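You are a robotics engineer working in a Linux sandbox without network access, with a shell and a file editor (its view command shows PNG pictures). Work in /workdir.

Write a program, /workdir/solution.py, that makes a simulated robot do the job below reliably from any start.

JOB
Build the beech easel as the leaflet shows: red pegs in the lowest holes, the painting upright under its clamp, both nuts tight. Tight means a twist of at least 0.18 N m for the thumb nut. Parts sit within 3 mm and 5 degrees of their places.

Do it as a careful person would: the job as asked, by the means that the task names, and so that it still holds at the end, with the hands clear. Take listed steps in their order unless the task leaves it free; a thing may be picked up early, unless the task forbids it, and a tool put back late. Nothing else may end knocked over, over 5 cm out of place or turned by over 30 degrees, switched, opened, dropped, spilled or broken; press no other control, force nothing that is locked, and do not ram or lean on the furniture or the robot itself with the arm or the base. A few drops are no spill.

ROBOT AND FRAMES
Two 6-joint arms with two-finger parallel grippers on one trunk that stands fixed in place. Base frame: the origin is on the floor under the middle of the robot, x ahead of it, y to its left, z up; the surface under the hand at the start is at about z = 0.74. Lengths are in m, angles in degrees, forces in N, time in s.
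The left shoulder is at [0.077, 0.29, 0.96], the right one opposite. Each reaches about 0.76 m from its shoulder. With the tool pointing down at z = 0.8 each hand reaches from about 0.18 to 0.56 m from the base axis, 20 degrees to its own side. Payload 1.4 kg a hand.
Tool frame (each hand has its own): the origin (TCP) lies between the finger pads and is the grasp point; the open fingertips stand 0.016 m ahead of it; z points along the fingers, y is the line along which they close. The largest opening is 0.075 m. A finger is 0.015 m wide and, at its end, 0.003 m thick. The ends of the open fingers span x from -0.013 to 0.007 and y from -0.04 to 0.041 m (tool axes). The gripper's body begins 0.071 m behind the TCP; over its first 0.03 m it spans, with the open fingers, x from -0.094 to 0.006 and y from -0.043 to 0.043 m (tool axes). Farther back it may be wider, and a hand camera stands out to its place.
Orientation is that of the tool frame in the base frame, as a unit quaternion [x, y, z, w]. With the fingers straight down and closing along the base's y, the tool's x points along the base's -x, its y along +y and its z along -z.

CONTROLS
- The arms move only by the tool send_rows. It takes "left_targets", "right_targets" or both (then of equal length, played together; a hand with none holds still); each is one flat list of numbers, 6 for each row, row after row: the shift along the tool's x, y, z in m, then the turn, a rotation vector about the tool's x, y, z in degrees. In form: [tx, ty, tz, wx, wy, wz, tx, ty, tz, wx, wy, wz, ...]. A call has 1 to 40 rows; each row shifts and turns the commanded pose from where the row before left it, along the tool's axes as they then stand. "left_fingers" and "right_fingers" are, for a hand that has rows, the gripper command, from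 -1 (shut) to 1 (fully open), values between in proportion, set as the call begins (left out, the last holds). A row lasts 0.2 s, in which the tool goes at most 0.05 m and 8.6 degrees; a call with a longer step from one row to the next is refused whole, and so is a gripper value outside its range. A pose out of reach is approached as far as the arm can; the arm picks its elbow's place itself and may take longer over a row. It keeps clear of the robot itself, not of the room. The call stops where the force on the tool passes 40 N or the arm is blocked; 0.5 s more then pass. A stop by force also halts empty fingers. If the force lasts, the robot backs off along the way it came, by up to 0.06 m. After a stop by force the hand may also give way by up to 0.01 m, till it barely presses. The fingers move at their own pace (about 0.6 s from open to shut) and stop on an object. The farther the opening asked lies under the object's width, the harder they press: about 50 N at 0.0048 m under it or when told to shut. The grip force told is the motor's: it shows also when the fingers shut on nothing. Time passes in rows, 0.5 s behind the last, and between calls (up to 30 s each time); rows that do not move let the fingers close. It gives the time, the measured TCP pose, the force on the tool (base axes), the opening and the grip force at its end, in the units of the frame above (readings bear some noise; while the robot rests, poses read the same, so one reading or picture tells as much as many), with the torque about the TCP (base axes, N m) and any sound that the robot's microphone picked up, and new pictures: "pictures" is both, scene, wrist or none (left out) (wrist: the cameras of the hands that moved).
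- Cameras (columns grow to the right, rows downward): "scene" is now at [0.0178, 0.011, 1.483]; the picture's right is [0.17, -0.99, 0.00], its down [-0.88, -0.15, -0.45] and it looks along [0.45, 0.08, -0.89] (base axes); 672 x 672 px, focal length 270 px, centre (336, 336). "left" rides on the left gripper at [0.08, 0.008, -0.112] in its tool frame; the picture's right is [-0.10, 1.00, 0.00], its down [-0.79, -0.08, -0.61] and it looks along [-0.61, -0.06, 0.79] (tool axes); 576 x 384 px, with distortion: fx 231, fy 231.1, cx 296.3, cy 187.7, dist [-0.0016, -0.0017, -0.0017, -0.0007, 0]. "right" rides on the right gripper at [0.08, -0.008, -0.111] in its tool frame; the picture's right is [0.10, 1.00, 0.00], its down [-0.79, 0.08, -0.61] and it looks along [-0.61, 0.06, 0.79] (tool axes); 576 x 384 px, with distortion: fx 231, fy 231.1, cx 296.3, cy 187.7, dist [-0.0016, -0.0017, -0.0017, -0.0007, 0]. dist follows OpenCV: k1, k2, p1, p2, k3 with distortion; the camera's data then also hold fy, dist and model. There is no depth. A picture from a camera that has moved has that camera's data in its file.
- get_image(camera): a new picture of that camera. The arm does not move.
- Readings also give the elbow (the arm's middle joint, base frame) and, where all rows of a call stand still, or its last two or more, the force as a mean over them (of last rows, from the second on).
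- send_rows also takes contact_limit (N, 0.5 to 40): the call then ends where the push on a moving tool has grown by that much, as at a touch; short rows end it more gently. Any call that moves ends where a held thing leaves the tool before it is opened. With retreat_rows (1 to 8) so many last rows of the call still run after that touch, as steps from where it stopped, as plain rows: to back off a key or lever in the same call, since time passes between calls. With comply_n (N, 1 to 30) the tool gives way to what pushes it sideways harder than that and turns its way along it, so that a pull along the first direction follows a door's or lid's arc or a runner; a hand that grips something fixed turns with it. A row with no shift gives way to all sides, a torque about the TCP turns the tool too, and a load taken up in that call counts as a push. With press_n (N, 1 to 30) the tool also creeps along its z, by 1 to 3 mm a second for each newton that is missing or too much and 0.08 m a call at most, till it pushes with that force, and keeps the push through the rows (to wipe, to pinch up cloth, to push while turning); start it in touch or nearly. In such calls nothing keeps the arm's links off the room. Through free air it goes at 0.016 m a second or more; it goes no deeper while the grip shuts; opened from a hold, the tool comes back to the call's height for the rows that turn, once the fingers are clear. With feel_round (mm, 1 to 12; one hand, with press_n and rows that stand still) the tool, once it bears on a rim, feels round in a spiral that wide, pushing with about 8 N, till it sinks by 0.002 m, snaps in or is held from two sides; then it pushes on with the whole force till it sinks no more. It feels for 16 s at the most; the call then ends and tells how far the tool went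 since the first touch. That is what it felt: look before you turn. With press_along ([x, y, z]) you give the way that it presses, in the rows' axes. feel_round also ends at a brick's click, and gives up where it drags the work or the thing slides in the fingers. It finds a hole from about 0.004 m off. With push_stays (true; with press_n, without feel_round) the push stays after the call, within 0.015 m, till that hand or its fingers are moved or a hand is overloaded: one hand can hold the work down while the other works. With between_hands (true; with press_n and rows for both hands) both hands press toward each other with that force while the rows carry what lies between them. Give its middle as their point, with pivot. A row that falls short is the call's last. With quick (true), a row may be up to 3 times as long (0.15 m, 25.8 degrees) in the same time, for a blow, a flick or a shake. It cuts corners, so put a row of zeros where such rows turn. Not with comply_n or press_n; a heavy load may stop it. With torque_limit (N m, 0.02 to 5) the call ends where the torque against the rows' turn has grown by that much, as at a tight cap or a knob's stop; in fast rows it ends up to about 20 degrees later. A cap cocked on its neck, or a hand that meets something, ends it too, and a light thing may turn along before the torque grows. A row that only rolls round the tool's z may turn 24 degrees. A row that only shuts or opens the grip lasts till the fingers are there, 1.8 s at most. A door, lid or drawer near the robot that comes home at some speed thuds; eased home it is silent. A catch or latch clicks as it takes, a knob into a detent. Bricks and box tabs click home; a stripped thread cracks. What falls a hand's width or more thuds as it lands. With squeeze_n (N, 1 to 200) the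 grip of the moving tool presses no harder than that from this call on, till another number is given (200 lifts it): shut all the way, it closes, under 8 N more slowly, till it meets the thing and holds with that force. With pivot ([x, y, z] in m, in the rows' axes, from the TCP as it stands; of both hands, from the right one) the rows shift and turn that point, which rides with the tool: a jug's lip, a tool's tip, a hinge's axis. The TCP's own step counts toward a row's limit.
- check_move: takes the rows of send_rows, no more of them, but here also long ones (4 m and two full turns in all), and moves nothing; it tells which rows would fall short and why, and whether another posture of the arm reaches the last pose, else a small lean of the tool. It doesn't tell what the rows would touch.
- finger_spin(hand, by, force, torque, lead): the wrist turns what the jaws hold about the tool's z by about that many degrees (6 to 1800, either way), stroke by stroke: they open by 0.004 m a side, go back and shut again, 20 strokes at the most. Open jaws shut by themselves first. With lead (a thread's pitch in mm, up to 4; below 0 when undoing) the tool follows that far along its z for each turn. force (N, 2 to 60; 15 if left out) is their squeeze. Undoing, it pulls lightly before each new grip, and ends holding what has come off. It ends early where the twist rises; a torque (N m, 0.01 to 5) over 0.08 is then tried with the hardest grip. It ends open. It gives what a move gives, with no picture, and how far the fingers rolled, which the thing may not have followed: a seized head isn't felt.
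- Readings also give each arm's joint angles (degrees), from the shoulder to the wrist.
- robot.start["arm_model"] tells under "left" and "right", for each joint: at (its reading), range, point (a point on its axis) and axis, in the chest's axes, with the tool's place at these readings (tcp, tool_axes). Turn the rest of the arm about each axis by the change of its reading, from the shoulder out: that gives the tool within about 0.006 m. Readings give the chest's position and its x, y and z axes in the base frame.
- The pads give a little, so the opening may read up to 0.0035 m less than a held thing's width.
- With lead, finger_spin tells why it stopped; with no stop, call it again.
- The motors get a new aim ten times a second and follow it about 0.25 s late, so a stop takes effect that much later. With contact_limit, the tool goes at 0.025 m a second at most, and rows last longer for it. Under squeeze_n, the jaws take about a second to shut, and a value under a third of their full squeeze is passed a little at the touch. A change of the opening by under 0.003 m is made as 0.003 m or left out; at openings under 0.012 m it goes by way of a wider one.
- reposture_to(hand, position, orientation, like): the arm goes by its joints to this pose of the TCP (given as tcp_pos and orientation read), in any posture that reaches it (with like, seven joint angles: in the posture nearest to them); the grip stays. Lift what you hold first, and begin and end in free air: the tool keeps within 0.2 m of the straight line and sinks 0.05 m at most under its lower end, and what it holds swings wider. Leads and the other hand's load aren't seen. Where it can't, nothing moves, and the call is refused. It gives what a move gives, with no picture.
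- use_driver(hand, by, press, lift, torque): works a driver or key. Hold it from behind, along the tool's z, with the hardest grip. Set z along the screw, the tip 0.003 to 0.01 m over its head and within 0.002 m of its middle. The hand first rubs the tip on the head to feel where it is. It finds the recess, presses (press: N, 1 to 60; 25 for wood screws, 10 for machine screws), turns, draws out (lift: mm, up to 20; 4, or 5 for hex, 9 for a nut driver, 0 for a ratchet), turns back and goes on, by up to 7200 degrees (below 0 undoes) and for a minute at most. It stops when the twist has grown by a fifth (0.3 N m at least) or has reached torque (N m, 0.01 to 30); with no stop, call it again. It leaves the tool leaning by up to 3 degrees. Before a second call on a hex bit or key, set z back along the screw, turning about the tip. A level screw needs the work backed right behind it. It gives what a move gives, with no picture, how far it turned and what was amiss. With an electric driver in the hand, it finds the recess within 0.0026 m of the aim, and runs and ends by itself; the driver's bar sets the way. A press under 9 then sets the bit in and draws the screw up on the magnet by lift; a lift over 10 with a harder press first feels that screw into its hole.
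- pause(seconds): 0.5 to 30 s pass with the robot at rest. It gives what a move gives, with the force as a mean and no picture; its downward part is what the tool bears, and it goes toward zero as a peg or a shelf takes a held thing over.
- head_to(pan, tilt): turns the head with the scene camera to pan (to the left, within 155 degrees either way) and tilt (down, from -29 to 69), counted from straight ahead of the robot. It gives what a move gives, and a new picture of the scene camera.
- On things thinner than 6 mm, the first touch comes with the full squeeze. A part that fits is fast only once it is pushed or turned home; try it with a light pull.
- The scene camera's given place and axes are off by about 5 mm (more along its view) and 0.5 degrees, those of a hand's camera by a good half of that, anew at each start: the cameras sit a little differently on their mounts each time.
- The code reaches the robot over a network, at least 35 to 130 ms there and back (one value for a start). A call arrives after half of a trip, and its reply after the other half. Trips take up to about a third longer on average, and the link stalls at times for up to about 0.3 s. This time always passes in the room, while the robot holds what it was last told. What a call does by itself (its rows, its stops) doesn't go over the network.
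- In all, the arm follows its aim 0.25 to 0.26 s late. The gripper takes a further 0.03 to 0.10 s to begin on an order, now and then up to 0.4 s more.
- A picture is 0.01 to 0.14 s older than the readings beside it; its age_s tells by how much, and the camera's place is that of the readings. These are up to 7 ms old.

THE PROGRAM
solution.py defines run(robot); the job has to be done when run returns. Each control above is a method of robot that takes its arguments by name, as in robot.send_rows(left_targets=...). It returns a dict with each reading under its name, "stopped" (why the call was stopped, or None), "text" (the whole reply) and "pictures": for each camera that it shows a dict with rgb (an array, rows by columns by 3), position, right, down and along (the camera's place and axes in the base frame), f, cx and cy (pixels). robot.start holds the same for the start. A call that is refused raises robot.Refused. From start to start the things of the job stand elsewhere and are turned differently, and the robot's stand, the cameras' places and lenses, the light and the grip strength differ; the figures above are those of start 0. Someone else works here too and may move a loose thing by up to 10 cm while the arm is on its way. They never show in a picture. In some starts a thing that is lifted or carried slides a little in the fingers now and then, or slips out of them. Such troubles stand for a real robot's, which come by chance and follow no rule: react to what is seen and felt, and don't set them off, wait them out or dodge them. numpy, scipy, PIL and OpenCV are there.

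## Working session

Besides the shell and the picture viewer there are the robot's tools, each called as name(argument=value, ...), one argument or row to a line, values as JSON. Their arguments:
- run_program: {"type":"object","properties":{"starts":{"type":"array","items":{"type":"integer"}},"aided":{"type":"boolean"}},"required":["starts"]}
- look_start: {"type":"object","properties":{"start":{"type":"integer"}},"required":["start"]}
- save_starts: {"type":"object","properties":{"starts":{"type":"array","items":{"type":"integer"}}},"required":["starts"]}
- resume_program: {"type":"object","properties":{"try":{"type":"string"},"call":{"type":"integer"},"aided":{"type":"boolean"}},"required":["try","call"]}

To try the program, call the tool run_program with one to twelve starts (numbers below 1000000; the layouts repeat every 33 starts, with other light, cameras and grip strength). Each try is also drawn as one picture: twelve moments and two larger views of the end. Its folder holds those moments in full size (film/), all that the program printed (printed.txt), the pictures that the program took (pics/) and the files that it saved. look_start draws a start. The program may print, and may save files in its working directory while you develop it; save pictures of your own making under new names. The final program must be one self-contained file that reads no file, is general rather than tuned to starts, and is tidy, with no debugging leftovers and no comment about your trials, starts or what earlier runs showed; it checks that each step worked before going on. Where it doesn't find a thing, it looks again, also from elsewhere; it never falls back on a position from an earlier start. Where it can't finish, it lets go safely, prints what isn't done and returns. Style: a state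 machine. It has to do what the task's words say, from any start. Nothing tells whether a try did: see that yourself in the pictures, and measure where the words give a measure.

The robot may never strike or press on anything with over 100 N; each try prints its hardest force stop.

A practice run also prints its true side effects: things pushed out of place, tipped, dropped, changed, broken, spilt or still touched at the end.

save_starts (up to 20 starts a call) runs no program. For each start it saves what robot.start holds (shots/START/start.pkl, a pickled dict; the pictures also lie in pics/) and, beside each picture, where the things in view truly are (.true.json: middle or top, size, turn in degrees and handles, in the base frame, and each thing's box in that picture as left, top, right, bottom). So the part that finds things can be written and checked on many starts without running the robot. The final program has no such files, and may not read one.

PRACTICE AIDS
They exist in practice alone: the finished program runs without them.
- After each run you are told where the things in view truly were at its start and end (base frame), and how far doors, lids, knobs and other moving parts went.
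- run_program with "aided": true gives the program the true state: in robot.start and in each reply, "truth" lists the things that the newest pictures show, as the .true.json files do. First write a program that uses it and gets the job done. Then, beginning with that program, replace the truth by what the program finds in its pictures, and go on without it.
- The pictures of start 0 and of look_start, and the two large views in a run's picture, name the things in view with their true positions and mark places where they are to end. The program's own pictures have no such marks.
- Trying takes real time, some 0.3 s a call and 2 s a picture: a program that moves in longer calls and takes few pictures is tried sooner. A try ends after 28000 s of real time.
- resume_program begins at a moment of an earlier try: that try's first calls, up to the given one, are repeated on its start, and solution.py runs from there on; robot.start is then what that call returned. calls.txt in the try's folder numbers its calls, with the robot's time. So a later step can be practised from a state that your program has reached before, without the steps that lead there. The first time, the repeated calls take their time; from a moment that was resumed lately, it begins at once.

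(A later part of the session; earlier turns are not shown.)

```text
truly, at the start (base frame, m): easel sill middle [0.548, 0.031, 0.754], turned -152.0 degrees; easel foot middle [0.446, 0.127, 0.754], turned -87.0 degrees; easel foot middle [0.467, -0.08, 0.754], turned -92.0 degrees; dipper rail middle [0.262, -0.071, 0.754], turned -111.0 degrees; dipper cup middle [0.374, 0.06, 0.757], turned 151.0 degrees; easel upright middle [0.428, 0.181, 0.752], turned -94.0 degrees; ledge peg middle [0.245, 0.12, 0.748], turned -103.0 degrees; easel upright middle [0.465, 0.238, 0.752], turned -96.0 degrees; ledge peg middle [0.315, 0.103, 0.748], turned -73.0 degrees; easel ledge middle [0.544, -0.257, 0.751], turned -6.0 degrees; small canvas painting middle [0.522, 0.354, 0.79], turned 2.0 degrees; canvas clamp middle [0.576, -0.394, 0.751], turned -98.0 degrees; head rail middle [0.482, 0.29, 0.746], turned 2.0 degrees; thumb nut middle [0.338, -0.281, 0.749], turned 139.0 degrees; thumb nut middle [0.416, -0.146, 0.749], turned -92.0 degrees
truly, at the end (base frame, m): easel sill middle [0.262, 0.112, 0.754], turned -92.0 degrees; easel foot middle [0.31, 0.165, 0.787], turned 87.0 degrees; easel foot middle [0.467, -0.08, 0.754], turned -92.0 degrees; dipper rail middle [0.262, -0.071, 0.754], turned -111.0 degrees; easel upright middle [0.27, 0.413, 0.752], turned -10.0 degrees; ledge peg middle [0.321, -0.132, 0.748], turned 139.0 degrees; easel upright middle [0.465, 0.238, 0.752], turned -96.0 degrees; ledge peg middle [0.504, 0.085, 0.748], turned -41.0 degrees; easel ledge middle [0.544, -0.257, 0.751], turned -6.0 degrees; small canvas painting middle [0.522, 0.354, 0.79], turned 2.0 degrees; head rail middle [0.482, 0.29, 0.746], turned 2.0 degrees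; thumb nut middle [0.338, -0.281, 0.749], turned 139.0 degrees; thumb nut middle [0.407, -0.22, 0.749], turned -92.0 degrees
-8.  4.  0.]
  eye2#232 foot:0.80 cup:0.32 err [1.2 0.3 0.4] sill [-8.  4.  0.]
#232 592s insert foot left seat 1
   #234 r0 -3.5 5 31 / -10 7 0  at -3.1 5.7 30.6 / -8.9 8.6 -0.1  F -0 -0 -1
   #236 r0 -3.5 5 23.6 / -10 7 0  at -3.7 6.7 25.7 / -9.7 5.5 -0.4  F 0 0 2
   #238 r0 5 5 22.1 / -10 7 0  at -1 5.7 25.4 / -9.2 5.9 0.4  F -1 0 2
   #240 r0 2.5 5 19 / -10 4.2 0  at -0.8 5.4 25.5 / -9 4.9 -0.2  F 3 1 8
   #241 r0 1.2 5 17 / -8 -0 -0  at 0.1 5.4 27 / -7.2 0.1 -0.6  F -0 -1 10
  look#242 foot:0.79 peg:0.19 nut:0.00 err [ 1.5 -0.1 -0.2] sill [-8.  4.  0.]
  eye2#243 foot:0.60 cup:0.34 err [ 1.5 -0.  -0.2] sill [-8.  4.  0.]
   #243 r0 SEEN h=26.0  at -1.7 5.6 27.8 / -7.1 0.3 -0.5  F 1 -1 11
#243 614s withdraw foot left seat 1
Trouble: the foot does not go in.
#244 619s recover foot left seat 1
#247 629s put_down foot left seat 1
  look#248 foot:0.85 nut:0.00 err [0.6 0.5 0.3] sill [-8.  4.  0.]
#248 631s lay foot left seat None
  look#249 foot:0.92 err [ 2.6  1.6 -1.4] sill [-8.  4.  0.]
#250 642s release foot left seat None
  look#253 foot:0.95 err [ 1.8  2.2 -0. ] sill [-8.  4.  0.]
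#253 646s choose 
#253 646s approach foot left seat 1
  look#254 foot:0.94 err [ 1.8  2.2 -0. ] sill [-8.  4.  0.]
  look#255 foot:0.93 err [ 1.8  2.2 -0. ] sill [-8.  4.  0.]
#255 655s take foot left seat 1
  settle 3.4 0.3 [ 0.  -0.2  0.  -0.  -0.2 -0.1]
  look#259 foot:0.91 err [ 2.1  1.9 -0.4] sill [-8.  4.  0.]
#259 662s offer foot left seat 1
  look#260 foot:0.79 nut:0.00 err [ 0.6  0.5 -0.5] sill [-8.  5.  0.]
#260 668s look_on foot left seat 1
  eye2#261 foot:0.74 err [ 0.7  0.7 -0.3] sill [-8.  5.  0.]
#261 678s align foot left seat 1
  look#263 foot:0.80 err [0.3 0.7 0.1] sill [-8.  5.  0.]
  eye2#264 foot:0.73 err [0.3 0.7 0.2] sill [-8.  5.  0.]
#264 681s insert foot left seat 1
   #266 r0 -3.5 5 31 / -10 7 0  at -4.2 5.4 30.7 / -9.6 7.8 0.2  F 0 0 -2
   #268 r0 -3.5 5 23.6 / -10 7 0  at -5.1 5.7 25.7 / -9.9 6 -0.2  F 1 0 3
   #270 r0 5 5 22.1 / -10 7 0  at -1.2 5.9 25.3 / -9.2 6.2 0.1  F 0 0 2
   #272 r0 2.5 5 19 / -10 4.2 0  at -0.1 5.4 25.4 / -9.2 4.8 -0.2  F 1 1 8
   #273 r0 1.2 5 17 / -8 -0 -0  at -0.1 5.4 27.1 / -6.9 0.2 -0.4  F 0 -1 12
  look#274 foot:0.77 err [ 0.4  1.  -0.4] sill [-8.  4.  0.]
  eye2#275 foot:0.78 err [ 0.4  1.1 -0.4] sill [-8.  5.  0.]
   #275 r0 SEEN h=26.2  at -1.2 5.7 27.9 / -6.8 0.3 -0.3  F -0 -2 12
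#275 701s withdraw foot left seat 1
CAP
WALL 1531 cpu 144 {'call': 733, 'pic': 568}
VERDICT foot -1,7,33 t7
CLOCK 02:53:24 03:18:57 2

start 9: the program ran to its end; ended at 668 s after 264 calls; force stops 0; side effects: ea foot0 is still touched; picture: runs/040_start9/film.png
truly, at the start (base frame, m): easel sill middle [0.516, -0.137, 0.754], turned -114.0 degrees; easel foot middle [0.345, -0.133, 0.754], turned 2.0 degrees; easel foot middle [0.446, -0.337, 0.754], turned -90.0 degrees; dipper rail middle [0.266, -0.2, 0.754], turned 99.0 degrees; dipper cup middle [0.327, -0.469, 0.757], turned -23.0 degrees; easel upright middle [0.47, 0.027, 0.752], turned -80.0 degrees; ledge peg middle [0.28, -0.045, 0.748], turned -77.0 degrees; easel upright middle [0.456, 0.086, 0.752], turned -89.0 degrees; ledge peg middle [0.26, 0.09, 0.748], turned -112.0 degrees; easel ledge middle [0.455, -0.395, 0.751], turned 0.0 degrees; small canvas painting middle [0.539, 0.232, 0.79], turned -36.0 degrees; canvas clamp middle [0.462, -0.479, 0.751], turned -4.0 degrees; head rail middle [0.339, 0.21, 0.746], turned -171.0 degrees; thumb nut middle [0.42, -0.235, 0.749], turned 64.0 degrees; thumb nut middle [0.399, -0.569, 0.749], turned 10.0 degrees
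truly, at the end (base frame, m): easel sill middle [0.266, -0.117, 0.754], turned -99.0 degrees; easel foot middle [0.303, -0.176, 0.786], turned 81.0 degrees; easel foot middle [0.446, -0.337, 0.754], turned -90.0 degrees; dipper rail middle [0.296, -0.584, 0.754], turned -60.0 degrees; dipper cup middle [0.327, -0.469, 0.757], turned -23.0 degrees; easel upright middle [0.47, 0.027, 0.752], turned -80.0 degrees; ledge peg middle [0.291, 0.04, 0.748], turned 80.0 degrees; easel upright middle [0.456, 0.086, 0.752], turned -89.0 degrees; ledge peg middle [0.26, 0.09, 0.748], turned -112.0 degrees; easel ledge middle [0.455, -0.395, 0.751], turned 0.0 degrees; small canvas painting middle [0.539, 0.232, 0.79], turned -36.0 degrees; canvas clamp middle [0.462, -0.479, 0.751], turned -4.0 degrees; head rail middle [0.339, 0.21, 0.746], turned -171.0 degrees; thumb nut middle [0.42, -0.235, 0.749], turned 64.0 degrees; leaflet middle [0.744, -0.075, 0.873], turned -87.0 degrees
foot right seat 0
   #224 r1 3.5 5 31 / -10 -7 0  at 3.8 4.9 31 / -9.9 -6.5 0.2  F -0 -1 -1
   #226 r1 3.5 5 23.6 / -10 -7 0  at 3.3 5.8 25.8 / -9.3 -6.2 0.2  F 1 -0 4
   #228 r1 -5 5 22.1 / -10 -7 0  at 2.9 6.2 25.5 / -8.5 -6.3 -0.2  F 1 -1 2
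   #230 r1 -2.5 5 19 / -10 -4.2 0  at 1.5 5.2 25.7 / -8.6 -5.2 0.3  F -0 0 10
   #231 r1 -1.2 5 17 / -8 -0 -0  at 1 5.4 27.8 / -7 -0.5 0.4  F -0 -1 12
  look#232 foot:0.75 err [-0.4 -0.7  0.5] sill [-1.  5.  0.]
  eye2#233 foot:0.59 err [-0.5 -0.8  0.4] sill [-1.  5.  0.]
   #233 r1 SEEN h=26.0  at 3 5.4 27.7 / -7 -0.4 0.4  F 0 -2 12
#233 605s withdraw foot right seat 0
#234 609s offer foot right seat 0
#234 609s look_on foot right seat 0
  eye2#235 foot:0.51 ledg:0.33 err [-0.3 -0.  -0. ] sill [-0.  5.  0.]
#235 615s align foot right seat 0
  look#237 foot:0.76 err [-0.5 -0.4  0. ] sill [-0.  5.  0.]
  eye2#238 foot:0.54 ledg:0.34 err [-0.5 -0.4  0.1] sill [-0.  5.  0.]
#238 620s insert foot right seat 0
   #240 r0 -3.5 5 31 / -10 7 0  at -4 5 30.9 / -9.9 7.2 -0.1  F -1 0 1
   #242 r0 -3.5 5 23.6 / -10 7 0  at -4.5 5.7 25.5 / -9.5 7.6 0  F -0 0 1
   #244 r0 5 5 22.1 / -10 7 0  at -3.3 6 25.2 / -10 8 0.6  F -0 -0 5
   #246 r0 2.5 5 19 / -10 4.2 0  at -1.6 5.6 25.9 / -9.6 5.5 0.7  F -0 0 8
   #247 r0 1.2 5 17 / -8 -0 -0  at 0.1 5.7 27.4 / -6.9 0.5 0.8  F 1 -1 14
  look#248 foot:0.73 err [-1.2 -0.5  0.7] sill [-0.  5.  0.]
  eye2#249 foot:0.60 ledg:0.26 err [-1.2 -0.5  0.7] sill [-0.  5.  0.]
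   #249 r0 SEEN h=26.3  at -3.5 6 27.8 / -7 0.8 0.9  F 1 -0 13
#249 640s withdraw foot right seat 0
#250 643s offer foot right seat 0
#250 643s align foot right seat 0
  look#252 foot:0.80 err [-1.1 -0.2  0.2] sill [-0.  5.  0.]
  eye2#253 foot:0.49 ledg:0.28 err [-1.1 -0.2  0.2] sill [-0.  5.  0.]
#253 647s insert foot right seat 0
   #254 r1 3.5 5 31 / -10 -7 0  at 3.8 5.1 31.5 / -10.1 -6.5 0.2  F 0 -1 -0
   #256 r1 3.5 5 23.6 / -10 -7 0  at 3.3 6.7 25.7 / -9.5 -6 0.2  F -0 1 3
   #258 r1 -5 5 22.1 / -10 -7 0  at 2.4 6.4 25.8 / -9.1 -5.7 0  F -0 1 3
   #260 r1 -2.5 5 19 / -10 -4.2 0  at 1.3 5.4 25.6 / -8.7 -5.6 0.6  F -2 2 9
   #261 r1 -1.2 5 17 / -8 -0 -0  at 0.9 5.8 27.8 / -6.9 -0.4 0.5  F -0 -1 12
  look#262 foot:0.77 err [-0.8  0.4  0.5] sill [-0.  5.  0.]
  eye2#263 foot:0.60 ledg:0.26 err [-0.8  0.5  0.5] sill [-0.  5.  0.]
   #263 r1 SEEN h=26.2  at 2.8 5.6 27.8 / -6.9 -0.3 0.3  F -0 -1 11
#263 666s withdraw foot right seat 0
CAP
WALL 1504 cpu 113 {'call': 796, 'pic': 508}
VERDICT foot 4,8,32 t7
CLOCK 02:53:23 03:18:30 2

start 10: the program ran to its end; ended at 732 s after 291 calls; force stops 0; side effects: ea foot0 is still touched; picture: runs/040_start10/film.png
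truly, at the start (base frame, m): easel sill middle [0.52, -0.113, 0.754], turned -84.0 degrees; easel foot middle [0.345, 0.308, 0.754], turned 134.0 degrees; easel foot middle [0.596, -0.124, 0.754], turned -12.0 degrees; dipper rail middle [0.31, -0.108, 0.754], turned 101.0 degrees; dipper cup middle [0.437, -0.116, 0.757], turned 171.0 degrees; easel upright middle [0.529, 0.05, 0.752], turned -72.0 degrees; ledge peg middle [0.41, -0.066, 0.748], turned -94.0 degrees; easel upright middle [0.526, 0.131, 0.752], turned -88.0 degrees; ledge peg middle [0.326, 0.036, 0.748], turned -123.0 degrees; easel ledge middle [0.549, -0.337, 0.751], turned 20.0 degrees; small canvas painting middle [0.62, 0.289, 0.79], turned -21.0 degrees; canvas clamp middle [0.534, -0.507, 0.751], turned -119.0 degrees; head rail middle [0.574, 0.212, 0.746], turned 9.0 degrees; thumb nut middle [0.355, -0.481, 0.749], turned -47.0 degrees; thumb nut middle [0.291, -0.377, 0.749], turned 171.0 degrees
truly, at the end (base frame, m): easel sill middle [0.411, -0.376, 0.754], turned 41.0 degrees; easel foot middle [0.34, -0.376, 0.787], turned -139.0 degrees; easel foot middle [0.419, -0.299, 0.754], turned -140.0 degrees; dipper rail middle [0.31, -0.108, 0.754], turned 101.0 degrees; dipper cup middle [0.437, -0.116, 0.757], turned 171.0 degrees; easel upright middle [0.529, 0.05, 0.752], turned -72.0 degrees; ledge peg middle [0.41, -0.066, 0.748], turned -94.0 degrees; easel upright middle [0.526, 0.131, 0.752], turned -88.0 degrees; ledge peg middle [0.326, 0.036, 0.748], turned -123.0 degrees; easel ledge middle [0.389, -0.546, 0.751], turned -140.0 degrees; small canvas painting middle [0.62, 0.289, 0.79], turned -21.0 degrees; canvas clamp middle [0.534, -0.507, 0.751], turned -119.0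 degrees; head rail middle [0.574, 0.212, 0.746], turned 9.0 degrees; thumb nut middle [0.291, -0.519, 0.749], turned -62.0 degrees; thumb nut middle [0.465, -0.199, 0.749], turned -10.0 degrees; leaflet middle [0.8, -0.076, 0.873], turned -86.0 degrees
ll [-1. -5.  0.]
#249 653s insert foot right seat 1
   #251 r0 -3.5 5 31 / -10 7 0  at -2.8 4.6 30.7 / -9.9 8.8 0  F -1 1 -1
   #253 r0 -3.5 5 23.6 / -10 7 0  at -3.3 5.1 25.3 / -7.8 6.2 0.1  F 1 0 2
   #255 r0 5 5 22.1 / -10 7 0  at -1.1 5.2 24.9 / -8 7 0.2  F -0 -1 1
   #257 r0 2.5 5 19 / -10 4.2 0  at -0.1 5.4 25.5 / -10.1 4.8 0.1  F -1 -0 4
   #258 r0 1.2 5 17 / -8 -0 -0  at 0.1 5.3 25.5 / -8.1 0.5 0.1  F 0 -0 8
  look#259 foot:0.83 err [ 0.  -1.3  0.2] sill [-1. -4.  0.]
  eye2#260 foot:0.69 err [ 0.1 -1.1  0. ] sill [-1. -4.  0.]
   #260 r0 SEEN h=26.7  at -2.3 5.8 28.1 / -6 0.6 0.1  F 0 -0 6
#260 673s withdraw foot right seat 1
#261 676s offer foot right seat 1
#261 676s align foot right seat 1
  look#263 foot:0.84 err [ 0.1 -1.   0. ] sill [-1. -4.  0.]
  eye2#264 foot:0.63 err [ 0.1 -1.   0.1] sill [-1. -4.  0.]
#264 680s insert foot right seat 1
   #266 r1 3.5 5 31 / -10 -7 0  at 3.6 5.6 31 / -9.5 -7.2 -0.1  F 1 -1 -1
   #268 r1 3.5 5 23.6 / -10 -7 0  at 4.9 4.6 25.7 / -8.8 -6.7 0  F -0 1 2
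   #270 r1 -5 5 22.1 / -10 -7 0  at 0.4 3.2 25.3 / -8.3 -6.6 -0.1  F -1 -0 4
   #272 r1 -2.5 5 19 / -10 -4.2 0  at 0.5 3.4 26.2 / -7.8 -3.1 -0.1  F 0 -2 5
   #273 r1 -1.2 5 17 / -8 -0 -0  at -0.5 4.1 27.1 / -7.7 0.1 0.1  F 1 -1 8
  look#274 foot:0.87 err [ 0.3 -0.8  0.2] sill [-1. -4.  0.]
  eye2#275 foot:0.68 err [ 0.2 -0.9  0.1] sill [-1. -5.  0.]
   #275 r1 SEEN h=26.3  at 0.9 2.8 28.3 / -7.7 -0 0.2  F 1 -2 5
#275 700s withdraw foot right seat 1
#276 703s offer foot right seat 1
#276 703s look_on foot right seat 1
  eye2#277 foot:0.48 err [ 0.7 -0.9  0.1] sill [-1. -4.  0.]
#277 707s align foot right seat 1
  look#279 foot:0.87 err [-0.1 -0.7  0. ] sill [-1. -4.  0.]
  eye2#280 foot:0.45 err [-0.  -0.7  0. ] sill [-1. -4.  0.]
#280 711s insert foot right seat 1
   #281 r0 -3.5 5 31 / -10 7 0  at -3.4 5.3 31.4 / -9.6 7.2 0.1  F -1 -1 -0
   #283 r0 -3.5 5 23.6 / -10 7 0  at -3.3 3.9 25.3 / -8.5 6.2 -0.3  F 1 -0 3
   #285 r0 5 5 22.1 / -10 7 0  at -0.4 4.6 24.8 / -8.5 7.1 -0.1  F 0 -2 2
   #287 r0 2.5 5 19 / -10 4.2 0  at -1.1 5.2 24.7 / -6.4 6.5 0.4  F 0 -0 4
   #288 r0 1.2 5 17 / -8 -0 -0  at 0.9 4.7 26.8 / -8.3 0.3 -0  F 0 -1 6
  look#289 foot:0.87 err [ 0.1 -0.1  0.5] sill [-1. -4.  0.]
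  eye2#290 foot:0.50 err [ 0.1 -0.   0.3] sill [-1. -4.  0.]
   #290 r0 SEEN h=25.9  at -2 4.6 27.9 / -8.3 0.5 -0.1  F 0 0 5
#290 730s withdraw foot right seat 1
CAP
WALL 1520 cpu 105 {'call': 877, 'pic': 465}
VERDICT foot -2,7,33 t8 | foot -1,0,0
CLOCK 02:52:01 03:17:22 2

start 11: the program ran to its end; ended at 657 s after 265 calls; force stops 0; side effects: ea foot1 is still touched; picture: runs/040_start11/film.png
truly, at the start (base frame, m): easel sill middle [0.538, -0.124, 0.754], turned -17.0 degrees; easel foot middle [0.455, -0.033, 0.754], turned 82.0 degrees; easel foot middle [0.303, -0.49, 0.754], turned 34.0 degrees; dipper rail middle [0.245, -0.113, 0.754], turned -98.0 degrees; dipper cup middle [0.302, -0.289, 0.757], turned -159.0 degrees; easel upright middle [0.47, 0.074, 0.752], turned -90.0 degrees; ledge peg middle [0.315, 0.025, 0.748], turned -67.0 degrees; easel upright middle [0.367, 0.127, 0.752], turned -88.0 degrees; ledge peg middle [0.373, 0.021, 0.748], turned -74.0 degrees; easel ledge middle [0.522, -0.233, 0.751], turned -2.0 degrees; small canvas painting middle [0.496, 0.262, 0.79], turned -2.0 degrees; canvas clamp middle [0.557, -0.35, 0.751], turned -161.0 degrees; head rail middle [0.449, 0.212, 0.746], turned -8.0 degrees; thumb nut middle [0.375, -0.161, 0.749], turned -158.0 degrees; thumb nut middle [0.406, -0.088, 0.749], turned -101.0 degrees
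truly, at the end (base frame, m): easel sill middle [0.296, -0.142, 0.754], turned 70.0 degrees; easel foot middle [0.455, -0.033, 0.754], turned 82.0 degrees; easel foot middle [0.319, -0.209, 0.772], turned 71.0 degrees; dipper rail middle [0.402, -0.377, 0.754], turned -101.0 degrees; dipper cup middle [0.302, -0.289, 0.757], turned -159.0 degrees; easel upright middle [0.47, 0.074, 0.752], turned -90.0 degrees; ledge peg middle [0.315, 0.025, 0.748], turned -67.0 degrees; easel upright middle [0.367, 0.127, 0.752], turned -88.0 degrees; ledge peg middle [0.373, 0.021, 0.748], turned -74.0 degrees; easel ledge middle [0.478, -0.5, 0.751], turned 40.0 degrees; small canvas painting middle [0.496, 0.262, 0.79], turned -2.0 degrees; canvas clamp middle [0.557, -0.35, 0.751], turned -161.0 degrees; head rail middle [0.449, 0.212, 0.746], turned -8.0 degrees; thumb nut middle [0.528, -0.205, 0.749], turned 7.0 degrees; leaflet middle [0.769, -0.12, 0.873], turned -90.0 degrees
look#222 foot:0.89 err [-0.8 -2.   0.8] sill [-8. -1. -0.]
#223 565s release foot right seat None
  look#226 foot:0.96 err [-1.7 -2.8  0. ] sill [-8. -1. -0.]
#226 570s choose 
#226 570s approach foot right seat 0
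  look#227 foot:0.92 err [-1.7 -2.9  0. ] sill [-7. -1. -0.]
  look#228 foot:0.90 err [-1.7 -2.9  0. ] sill [-7. -1. -0.]
#228 578s take foot right seat 0
  settle 3.7 2.3 3.5 1.9 2.0 [-0.9 -1.3 -0.5  1.  -0.  -0.1]
  look#235 foot:0.89 err [-1.3 -3.1  0.4] sill [-7. -1. -0.]
#235 590s offer foot right seat 0
  look#236 foot:0.73 cup:0.36 err [-0.4 -0.1 -0.5] sill [-7. -1. -0.]
#236 595s look_on foot right seat 0
  eye2#238 foot:0.63 peg:0.38 err [ 0.3 -0.5  0.6] sill [-7. -1. -0.]
#238 610s align foot right seat 0
  look#240 foot:0.76 cup:0.34 err [-0.5 -0.3 -0.1] sill [-7. -1. -0.]
  eye2#241 foot:0.65 peg:0.36 err [-0.5 -0.3 -0. ] sill [-7. -1. -0.]
#241 614s insert foot right seat 0
   #243 r0 -3.5 5 31 / -10 7 0  at -3.7 5.5 30.2 / -8.5 6.1 0.4  F 0 0 -1
   #245 r0 -3.5 5 23.6 / -10 7 0  at -3.7 4.3 25.1 / -11.2 9 0.2  F -1 -1 -1
   #247 r0 5 5 22.1 / -10 7 0  at -2.5 4.6 24.7 / -10.8 8.5 0.1  F -1 1 2
   #249 r0 2.5 5 19 / -10 4.2 0  at 3.3 6.3 19.5 / -9.6 3.9 0.2  F -1 -1 -0
   #250 r0 1.2 5 17 / -8 -0 -0  at 2.6 7 17 / -7.7 -0.2 0.2  F 0 -1 0
  look#251 foot:0.71 cup:0.35 err [0.3 0.6 0.2] sill [-7. -1. -0.]
  eye2#252 foot:0.62 peg:0.40 err [0.4 0.5 0.2] sill [-7. -1.  0.]
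   #252 r0 SEEN h=14.8  at 0.2 6.8 16.9 / -7.9 -0.1 -0.1  F -0 -0 0
#252 634s align foot right seat 0
  look#254 foot:0.70 cup:0.32 err [ 0.3 -0.4  0.1] sill [-8. -1.  0.]
  eye2#255 foot:0.68 peg:0.37 err [ 0.2 -0.4  0.1] sill [-8. -1.  0.]
#255 639s insert foot right seat 0
   #255 r0 0 4 15.5 / -5 -0 -0  at -0.3 3.7 15.5 / -5.1 0.4 0.3  F 1 -0 -0
   #256 r0 0 3 12 / -5 -0 -0  at -0.9 3.4 14 / -5.1 0.6 0.2  F -1 1 0
   #258 r0 0 -6 10.5 / -4 -0 -0  at -0.5 3 13.8 / -4.8 0.2 0.6  F -0 1 3
   #259 r0 0 -1 5 / 0 0 0  at -0.1 2 13.7 / 1.5 -0.2 0  F -1 -0 6
  look#260 foot:0.77 cup:0.29 err [ 0.3 -0.4  0.4] sill [-8. -1.  0.]
  eye2#261 foot:0.62 dipp:0.39 peg:0.34 err [ 0.2 -0.4  0.4] sill [-8. -1. -0.]
   #261 r0 SEEN h=14.5  at -0.1 3.2 14.1 / 1.4 -0.2 -0.2  F -0 -0 6
#261 650s align foot right seat 0
  look#263 foot:0.71 cup:0.34 err [-0.7 -1.1  0.7] sill [-8. -0. -0.]
  eye2#264 foot:0.71 peg:0.30 err [-0.7 -1.1  0.6] sill [-8. -0. -0.]
#264 655s insert foot right seat 0
CAP
WALL 1515 cpu 121 {'call': 752, 'pic': 540}
VERDICT foot 1,9,18 t4
CLOCK 02:52:42 03:18:00 2

start 12: the program ran to its end; ended at 672 s after 249 calls; force stops 0; side effects: ea foot0 is still touched; picture: runs/040_start12/film.png
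truly, at the start (base frame, m): easel sill middle [0.561, 0.025, 0.754], turned -36.0 degrees; easel foot middle [0.378, 0.017, 0.754], turned -54.0 degrees; easel foot middle [0.428, -0.22, 0.754], turned -90.0 degrees; dipper rail middle [0.419, -0.145, 0.754], turned 170.0 degrees; dipper cup middle [0.274, -0.268, 0.757], turned -63.0 degrees; easel upright middle [0.498, 0.136, 0.752], turned -90.0 degrees; ledge peg middle [0.253, 0.093, 0.748], turned -69.0 degrees; easel upright middle [0.464, 0.175, 0.752], turned -92.0 degrees; ledge peg middle [0.279, 0.147, 0.748], turned -127.0 degrees; easel ledge middle [0.498, -0.301, 0.751], turned -14.0 degrees; small canvas painting middle [0.546, 0.339, 0.79], turned -13.0 degrees; canvas clamp middle [0.291, -0.421, 0.751], turned 155.0 degrees; head rail middle [0.393, 0.276, 0.746], turned -177.0 degrees; thumb nut middle [0.217, -0.261, 0.749], turned -99.0 degrees; thumb nut middle [0.556, -0.126, 0.749], turned 72.0 degrees
truly, at the end (base frame, m): easel sill middle [0.27, -0.113, 0.754], turned -100.0 degrees; easel foot middle [0.324, -0.065, 0.787], turned 81.0 degrees; easel foot middle [0.309, -0.177, 0.769], turned 73.0 degrees; dipper rail middle [0.519, -0.473, 0.754], turned 61.0 degrees; dipper cup middle [0.274, -0.268, 0.757], turned -63.0 degrees; easel upright middle [0.413, 0.115, 0.752], turned -91.0 degrees; ledge peg middle [0.253, 0.093, 0.748], turned -69.0 degrees; easel upright middle [0.464, 0.175, 0.752], turned -92.0 degrees; ledge peg middle [0.279, 0.147, 0.748], turned -127.0 degrees; easel ledge middle [0.498, -0.301, 0.751], turned -14.0 degrees; small canvas painting middle [0.546, 0.339, 0.79], turned -13.0 degrees; canvas clamp middle [0.291, -0.421, 0.751], turned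 155.0 degrees; head rail middle [0.393, 0.276, 0.746], turned -177.0 degrees; thumb nut middle [0.217, -0.261, 0.749], turned -99.0 degrees; thumb nut middle [0.556, -0.126, 0.749], turned 72.0 degrees
1
   #207 r0 -3.5 5 31 / -10 7 0  at -4.5 5.8 31.9 / -9 7.3 0  F -0 -0 -1
   #209 r0 -3.5 5 23.6 / -10 7 0  at -3.7 4.8 26.2 / -9.9 6 0  F 1 1 2
   #211 r0 5 5 22.1 / -10 7 0  at -2.9 5.2 26 / -12.2 5.8 -0  F -1 -0 4
   #213 r0 2.5 5 19 / -10 4.2 0  at -1.5 4.9 26.9 / -11.9 2.3 0  F -2 1 7
   #214 r0 1.2 5 17 / -8 -0 -0  at 0.5 5.3 27.9 / -7.9 -0.3 0.5  F -1 2 7
  look#215 foot:0.70 foot:0.06 err [-0.5 -1.  -0.2] sill [ 4. -2.  0.]
  eye2#216 foot:0.58 foot:0.17 err [-0.5 -0.9 -0.2] sill [ 4. -2.  0.]
   #216 r0 SEEN h=26.4  at -2.2 6.2 28.5 / -7.9 -0.2 0.8  F -0 0 7
#216 579s withdraw foot right seat 1
Trouble: the foot does not go in.
#217 583s recover foot right seat 1
#219 591s put_down foot right seat 1
  look#220 foot:0.82 foot:0.06 cup:0.31 err [-1.1 -1.2  0.4] sill [ 4. -2.  0.]
#220 593s lay foot right seat None
  look#221 foot:0.86 pain:0.34 err [-0.1 -2.8  0.5] sill [ 4. -2.  0.]
#222 602s release foot right seat None
  look#225 foot:0.88 pain:0.35 err [ 0.  -2.5 -0.3] sill [ 4. -2.  0.]
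#225 606s choose 
#225 606s approach foot right seat 1
  look#226 foot:0.90 foot:0.02 err [-0.  -2.5 -0.3] sill [ 4. -2.  0.]
  look#227 foot:0.91 pain:0.38 err [-0.  -2.4 -0.3] sill [ 4. -2.  0.]
#227 614s take foot right seat 1
  settle 3.4 3.0 0.6 [-0.3 -0.2  0.4  0.2  0.3  0.1]
  look#232 foot:0.89 pain:0.36 err [-0.7 -2.4  0.4] sill [ 4. -2.  0.]
#232 623s offer foot right seat 1
  look#233 foot:0.69 foot:0.07 cup:0.35 err [-0.3 -0.9  0.1] sill [ 4. -2.  0.]
#233 628s look_on foot right seat 1
  eye2#235 foot:0.46 err [-1.1 -1.1  0.5] sill [ 4. -2.  0.]
#235 642s align foot right seat 1
  look#237 foot:0.70 foot:0.08 cup:0.36 err [-0.9 -0.7  0.6] sill [ 4. -2.  0.]
  eye2#238 foot:0.42 err [-1.  -0.7  0.7] sill [ 4. -2.  0.]
#238 646s insert foot right seat 1
   #239 r0 -3.5 5 31 / -10 7 0  at -3.9 5.7 30.9 / -10 6.9 -0  F 0 -1 -1
   #241 r0 -3.5 5 23.6 / -10 7 0  at -5.1 7.2 26 / -10.4 6.3 0  F 2 -0 4
   #243 r0 5 5 22.1 / -10 7 0  at -4.3 7.2 26.2 / -11 5 -0.2  F -1 1 4
   #245 r0 2.5 5 19 / -10 4.2 0  at -2.7 6.9 26.8 / -12.5 2.3 0.5  F -1 1 6
   #246 r0 1.2 5 17 / -8 -0 -0  at 2.5 5.6 27.6 / -8.1 -0.2 0.7  F -1 0 8
  look#247 foot:0.66 foot:0.06 err [-1.1 -0.6  0.6] sill [ 4. -2.  0.]
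  eye2#248 foot:0.51 err [-1.1 -0.8  0.5] sill [ 4. -2.  0.]
   #248 r0 SEEN h=25.9  at -0.8 5.6 28 / -8.2 -0.2 0.8  F 1 0 6
#248 669s withdraw foot right seat 1
CAP
WALL 1518 cpu 140 {'call': 814, 'pic': 469}
VERDICT foot 1,8,33 t8 | foot 0,4,15
CLOCK 02:52:40 03:18:03 2

start 13: the program ran to its end; ended at 707 s after 303 calls; force stops 0; side effects: ea tray is still touched; picture: runs/040_start13/film.png
truly, at the start (base frame, m): easel sill middle [0.472, -0.164, 0.754], turned -1.0 degrees; easel foot middle [0.574, 0.042, 0.754], turned -90.0 degrees; easel foot middle [0.57, -0.034, 0.754], turned -107.0 degrees; dipper rail middle [0.321, -0.046, 0.754], turned 85.0 degrees; dipper cup middle [0.527, -0.285, 0.757], turned 164.0 degrees; easel upright middle [0.511, 0.13, 0.752], turned -83.0 degrees; ledge peg middle [0.342, 0.07, 0.748], turned -75.0 degrees; easel upright middle [0.486, 0.2, 0.752], turned -91.0 degrees; ledge peg middle [0.282, 0.128, 0.748], turned -73.0 degrees; easel ledge middle [0.358, -0.26, 0.751], turned 166.0 degrees; small canvas painting middle [0.537, 0.305, 0.79], turned -21.0 degrees; canvas clamp middle [0.643, -0.469, 0.751], turned 17.0 degrees; head rail middle [0.499, 0.242, 0.746], turned -2.0 degrees; thumb nut middle [0.282, -0.177, 0.749], turned 119.0 degrees; thumb nut middle [0.455, -0.056, 0.749], turned -89.0 degrees
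truly, at the end (base frame, m): easel sill middle [0.397, -0.38, 0.754], turned 37.0 degrees; easel foot middle [0.409, -0.304, 0.754], turned -142.0 degrees; easel foot middle [0.32, -0.372, 0.754], turned -142.0 degrees; dipper rail middle [0.31, -0.267, 0.77], turned -141.0 degrees; dipper cup middle [0.527, -0.285, 0.757], turned 164.0 degrees; easel upright middle [0.511, 0.13, 0.752], turned -83.0 degrees; ledge peg middle [0.342, 0.07, 0.748], turned -75.0 degrees; easel upright middle [0.486, 0.2, 0.752], turned -91.0 degrees; ledge peg middle [0.282, 0.128, 0.748], turned -73.0 degrees; easel ledge middle [0.44, -0.496, 0.751], turned -139.0 degrees; small canvas painting middle [0.537, 0.305, 0.79], turned -21.0 degrees; canvas clamp middle [0.643, -0.469, 0.751], turned 17.0 degrees; thumb nut middle [0.282, -0.177, 0.749], turned 119.0 degrees
3] sill [ 7. -4.  0.]
  eye2#262 dipp:0.70 err [ 0.1 -0.3  0.3] sill [ 7. -4.  0.]
#262 630s insert dipper rail right seat 0
   #264 r1 3.5 -6 30.5 / 0 7.5 0  at 5.8 -7.8 29.7 / -1.5 7 -0.3  F -0 0 -1
   #266 r1 3.5 -6 23 / 0 7.5 0  at 0.8 -3.5 24.9 / 1.2 4.9 -0.5  F -0 -1 1
   #268 r1 -5 -6 21.5 / 0 7.5 0  at -2.5 -2.8 23.8 / -0.3 6.4 -0.6  F 2 -1 6
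   #270 r1 -2.5 -6 18.5 / 0 5.5 0  at -2.9 -2.5 22.4 / -0.3 5.3 -0.8  F 3 -1 10
  look#271 dipp:0.69 err [-0.2 -0.2 -0.3] sill [ 6. -4.  0.]
  eye2#272 dipp:0.67 err [-0.6 -0.4 -0.4] sill [ 7. -4.  0.]
   #272 r1 SEEN h=26.3  at -0.2 -2.4 24.7 / -0.3 0.9 -0.3  F 1 -1 7
#272 648s withdraw dipper rail right seat 0
#273 652s offer dipper rail right seat 0
#273 652s look_on dipper rail right seat 0
  eye2#274 dipp:0.66 err [-0.5  0.5 -0.3] sill [ 7. -4.  0.]
#274 656s align dipper rail right seat 0
  look#276 dipp:0.68 err [-0.8 -0.6  0.2] sill [ 7. -4.  0.]
  eye2#277 dipp:0.62 err [-0.7 -0.7  0.2] sill [ 7. -4.  0.]
#277 659s insert dipper rail right seat 0
   #279 r1 3.5 -6 30.5 / 0 7.5 0  at 3.5 -6.5 30.1 / -0.7 7.4 0.1  F -0 1 -1
   #281 r1 3.5 -6 23 / 0 7.5 0  at 2 -7.9 24.7 / -0.2 5.5 -0.4  F 2 0 8
   #283 r1 -5 -6 21.5 / 0 7.5 0  at -3.4 -5.6 20.8 / -0.7 7 -0.3  F 1 -1 0
   #285 r1 -2.5 -6 18.5 / 0 5.5 0  at -1 -7.8 18.6 / 1.1 4 -0.1  F 1 -0 0
  look#286 dipp:0.68 cup:0.39 err [-0.5 -0.6  0.1] sill [ 7. -4.  0.]
  eye2#287 dipp:0.65 err [-0.4 -0.7  0.1] sill [ 7. -4.  0.]
   #287 r1 SEEN h=26.4  at -2 -7.3 19.4 / 1.1 4 -0.1  F 1 -1 -1
#287 678s align dipper rail right seat 0
  look#289 dipp:0.72 cup:0.34 err [-0.6 -0.1  0.6] sill [ 7. -4.  0.]
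  eye2#290 dipp:0.64 err [-1.2 -0.9  0.6] sill [ 7. -4.  0.]
#290 682s insert dipper rail right seat 0
   #292 r1 0 -6 19.5 / 0 6 0  at -0.7 -7 19.5 / -0.2 5.9 0.1  F 1 0 -1
   #294 r1 5 -6 19 / 0 6 0  at 1.7 -6.8 19.5 / -0.8 6.5 0.5  F -1 -0 -1
   #295 r1 5 -6 16 / 0 1 0  at 2 -7.2 17.6 / -0.2 1.6 0.2  F 1 -1 -0
   #298 r1 -7 -6 15 / 0 0 0  at -7.1 -5.4 14.2 / 0.9 2 -0.2  F 0 1 0
   #299 r1 -6 -6 13 / -0 -4 -0  at -6 -6.8 13.2 / -0.4 -3.9 0.1  F 1 -0 2
   #300 r1 0 -6 14 / -0 -4 -0  at -2.5 -6.7 13 / -1.4 -3.7 0  F 1 1 -1
  look#301 dipp:0.72 err [-0.3 -0.1  0.1] sill [ 7. -4.  0.]
  eye2#302 dipp:0.69 err [ 0.1 -0.   0.3] sill [ 7. -4.  0.]
   #302 r1 SEEN h=12.8  at 0.3 -4.3 12.8 / -1 -0.1 1.1  F -0 0 -2
#302 705s align dipper rail right seat 0
CAP
WALL 1535 cpu 124 {'call': 779, 'pic': 559}
VERDICT foot 1,0,0 | foot 1,1,0 | dipp 1,-5,13
CLOCK 02:51:59 03:17:37 2

start 14: the program ran to its end; ended at 722 s after 282 calls; force stops 0; side effects: ea ledge is still touched; picture: runs/040_start14/film.png
truly, at the start (base frame, m): easel sill middle [0.606, -0.098, 0.754], turned 32.0 degrees; easel foot middle [0.619, 0.054, 0.754], turned 63.0 degrees; easel foot middle [0.468, 0.021, 0.754], turned 3.0 degrees; dipper rail middle [0.311, -0.01, 0.754], turned -78.0 degrees; dipper cup middle [0.349, -0.26, 0.757], turned 177.0 degrees; easel upright middle [0.481, 0.19, 0.752], turned -89.0 degrees; ledge peg middle [0.412, 0.068, 0.748], turned -124.0 degrees; easel upright middle [0.522, 0.241, 0.752], turned -89.0 degrees; ledge peg middle [0.43, 0.144, 0.748], turned -75.0 degrees; easel ledge middle [0.494, -0.255, 0.751], turned -2.0 degrees; small canvas painting middle [0.428, 0.377, 0.79], turned -43.0 degrees; canvas clamp middle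 [0.518, -0.396, 0.751], turned -135.0 degrees; head rail middle [0.591, 0.315, 0.746], turned -169.0 degrees; thumb nut middle [0.298, -0.161, 0.749], turned -90.0 degrees; thumb nut middle [0.411, -0.102, 0.749], turned -2.0 degrees
truly, at the end (base frame, m): easel sill middle [0.368, -0.142, 0.754], turned 84.0 degrees; easel foot middle [0.427, -0.092, 0.754], turned 84.0 degrees; easel foot middle [0.415, -0.203, 0.754], turned 84.0 degrees; dipper rail middle [0.303, 0.083, 0.754], turned 80.0 degrees; dipper cup middle [0.296, -0.384, 0.757], turned 177.0 degrees; easel upright middle [0.481, 0.19, 0.752], turned -89.0 degrees; ledge peg middle [0.412, 0.068, 0.748], turned -124.0 degrees; easel upright middle [0.522, 0.241, 0.752], turned -89.0 degrees; ledge peg middle [0.43, 0.144, 0.748], turned -75.0 degrees; easel ledge middle [0.456, -0.315, 0.789], turned 40.0 degrees; small canvas painting middle [0.428, 0.377, 0.79], turned -43.0 degrees; canvas clamp middle [0.518, -0.396, 0.751], turned -135.0 degrees; head rail middle [0.591, 0.315, 0.746], turned -169.0 degrees; thumb nut middle [0.299, -0.315, 0.749], turned 76.0 degrees; thumb nut middle [0.376, 0.006, 0.749], turned 73.0 degrees
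 / -0.6 0.3 0.6  F -1 1 6
  look#244 foot:0.44 err [1.  0.6 0.4] sill [-6.  7.  0.]
  eye2#245 foot:0.70 err [ 1.  -0.   0.2] sill [-6.  7.  0.]
   #245 r1 SEEN h=13.8  at 0.5 1.3 13.7 / 0.4 0.4 1  F 0 1 5
#245 634s align foot right seat 1
  look#247 foot:0.53 err [-0.2  0.4  0.2] sill [-6.  8. -0.]
  eye2#248 foot:0.69 err [-0.2  0.2  0.2] sill [-6.  8. -0.]
#248 638s insert foot right seat 1
   #250 r1 0 4 15.5 / -5 -0 -0  at -0.2 3.3 15.9 / -4.8 0.2 0.1  F 0 -1 -1
   #251 r1 0 3 12 / -5 -0 -0  at -0 3.1 14.8 / -2.3 -2.4 0  F 2 1 3
   #253 r1 0 -6 10.5 / -4 -0 -0  at 0.8 -3.7 12.1 / -5.9 -3 0.2  F -1 2 4
   #254 r1 0 -1 5 / 0 0 0  at 2.9 -4.6 7.3 / -0.8 -0.8 -0.3  F -1 0 0
  look#255 foot:0.55 err [-0.1  2.   0.3] sill [-7.  8. -0.]
  eye2#256 foot:0.74 err [ 0.   0.1 -0.3] sill [-6.  8. -0.]
   #256 r1 SEEN h=10.6  at 0.6 0.2 9.6 / 4 -0.8 0.2  F 0 0 1
#256 654s align foot right seat 1
  look#258 foot:0.60 upri:0.09 err [ 0.4 -0.2  0.5] sill [-6.  8.  0.]
  eye2#259 foot:0.71 err [ 0.7 -0.2  0.4] sill [-7.  8.  0.]
#259 660s insert foot right seat 1
   #261 r1 0 4 15.5 / -5 -0 -0  at 0.9 5.2 15.4 / -4.9 -0.4 0.2  F 1 -1 -1
   #262 r1 0 3 12 / -5 -0 -0  at 1.2 3.9 12.8 / -2.3 -3.3 0.1  F 0 0 -1
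   #264 r1 0 -6 10.5 / -4 -0 -0  at -0.8 -5.1 10.1 / -4.8 1.1 0.4  F -1 0 -0
   #265 r1 0 -1 5 / 0 0 0  at -0.7 -1 3 / -0 0.2 -0.2  F 0 0 -1
  look#266 foot:0.43 upri:0.04 clam:0.39 err [ 0.8 -0.6  0.3] sill [-7.  7.  0.]
  eye2#267 foot:0.84 err [ 0.8 -0.5  0.2] sill [-7.  7.  0.]
   #267 r1 SEEN h=2.4  at 0.3 -0.2 2.4 / 0.1 0.3 -0.5  F -0 -1 -1
#267 678s slide foot right seat 1
#267 678s seat foot right seat 1
  look#268 foot:0.52 upri:0.02 ledg:0.38 err [0.8 0.3 0.1] sill [-6.  7. -0.]
  eye2#269 foot:0.81 err [0.8 0.2 0.1] sill [-7.  7. -0.]
   #269 r1 SEEN h=0.0  at 0.2 -0.4 0 / -0.1 0 -0  F -1 1 3
#269 683s release foot right seat 1
  look#272 foot:0.80 err [1.  0.5 0.1] sill [-7.  7. -0.]
#272 690s check foot right seat 1
  eye2#273 foot:0.83 err [1.  0.4 0.1] sill [-7.  7. -0.]
#273 690s choose 
#275 704s approach ledge right seat None
  look#276 ledg:0.86 err [-0.7 -0.9  0.6] sill [-6.  7. -0.]
  look#277 ledg:0.86 nut:0.35 err [-0.7 -0.9  0.6] sill [-6.  7. -0.]
#277 712s take ledge right seat None
  settle 4.0 0.8 [ 0.2 -0.7  0.1 -0.3  0.1  0.1]
  look#281 ledg:0.76 nut:0.37 err [-0.6 -0.9  0.5] sill [-6.  7. -0.]
#281 720s lay ledge right seat None
CAP
WALL 1510 cpu 127 {'call': 779, 'pic': 523}
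VERDICT foot 0,0,0 | foot 0,0,0
CLOCK 02:53:20 03:18:33 2
```

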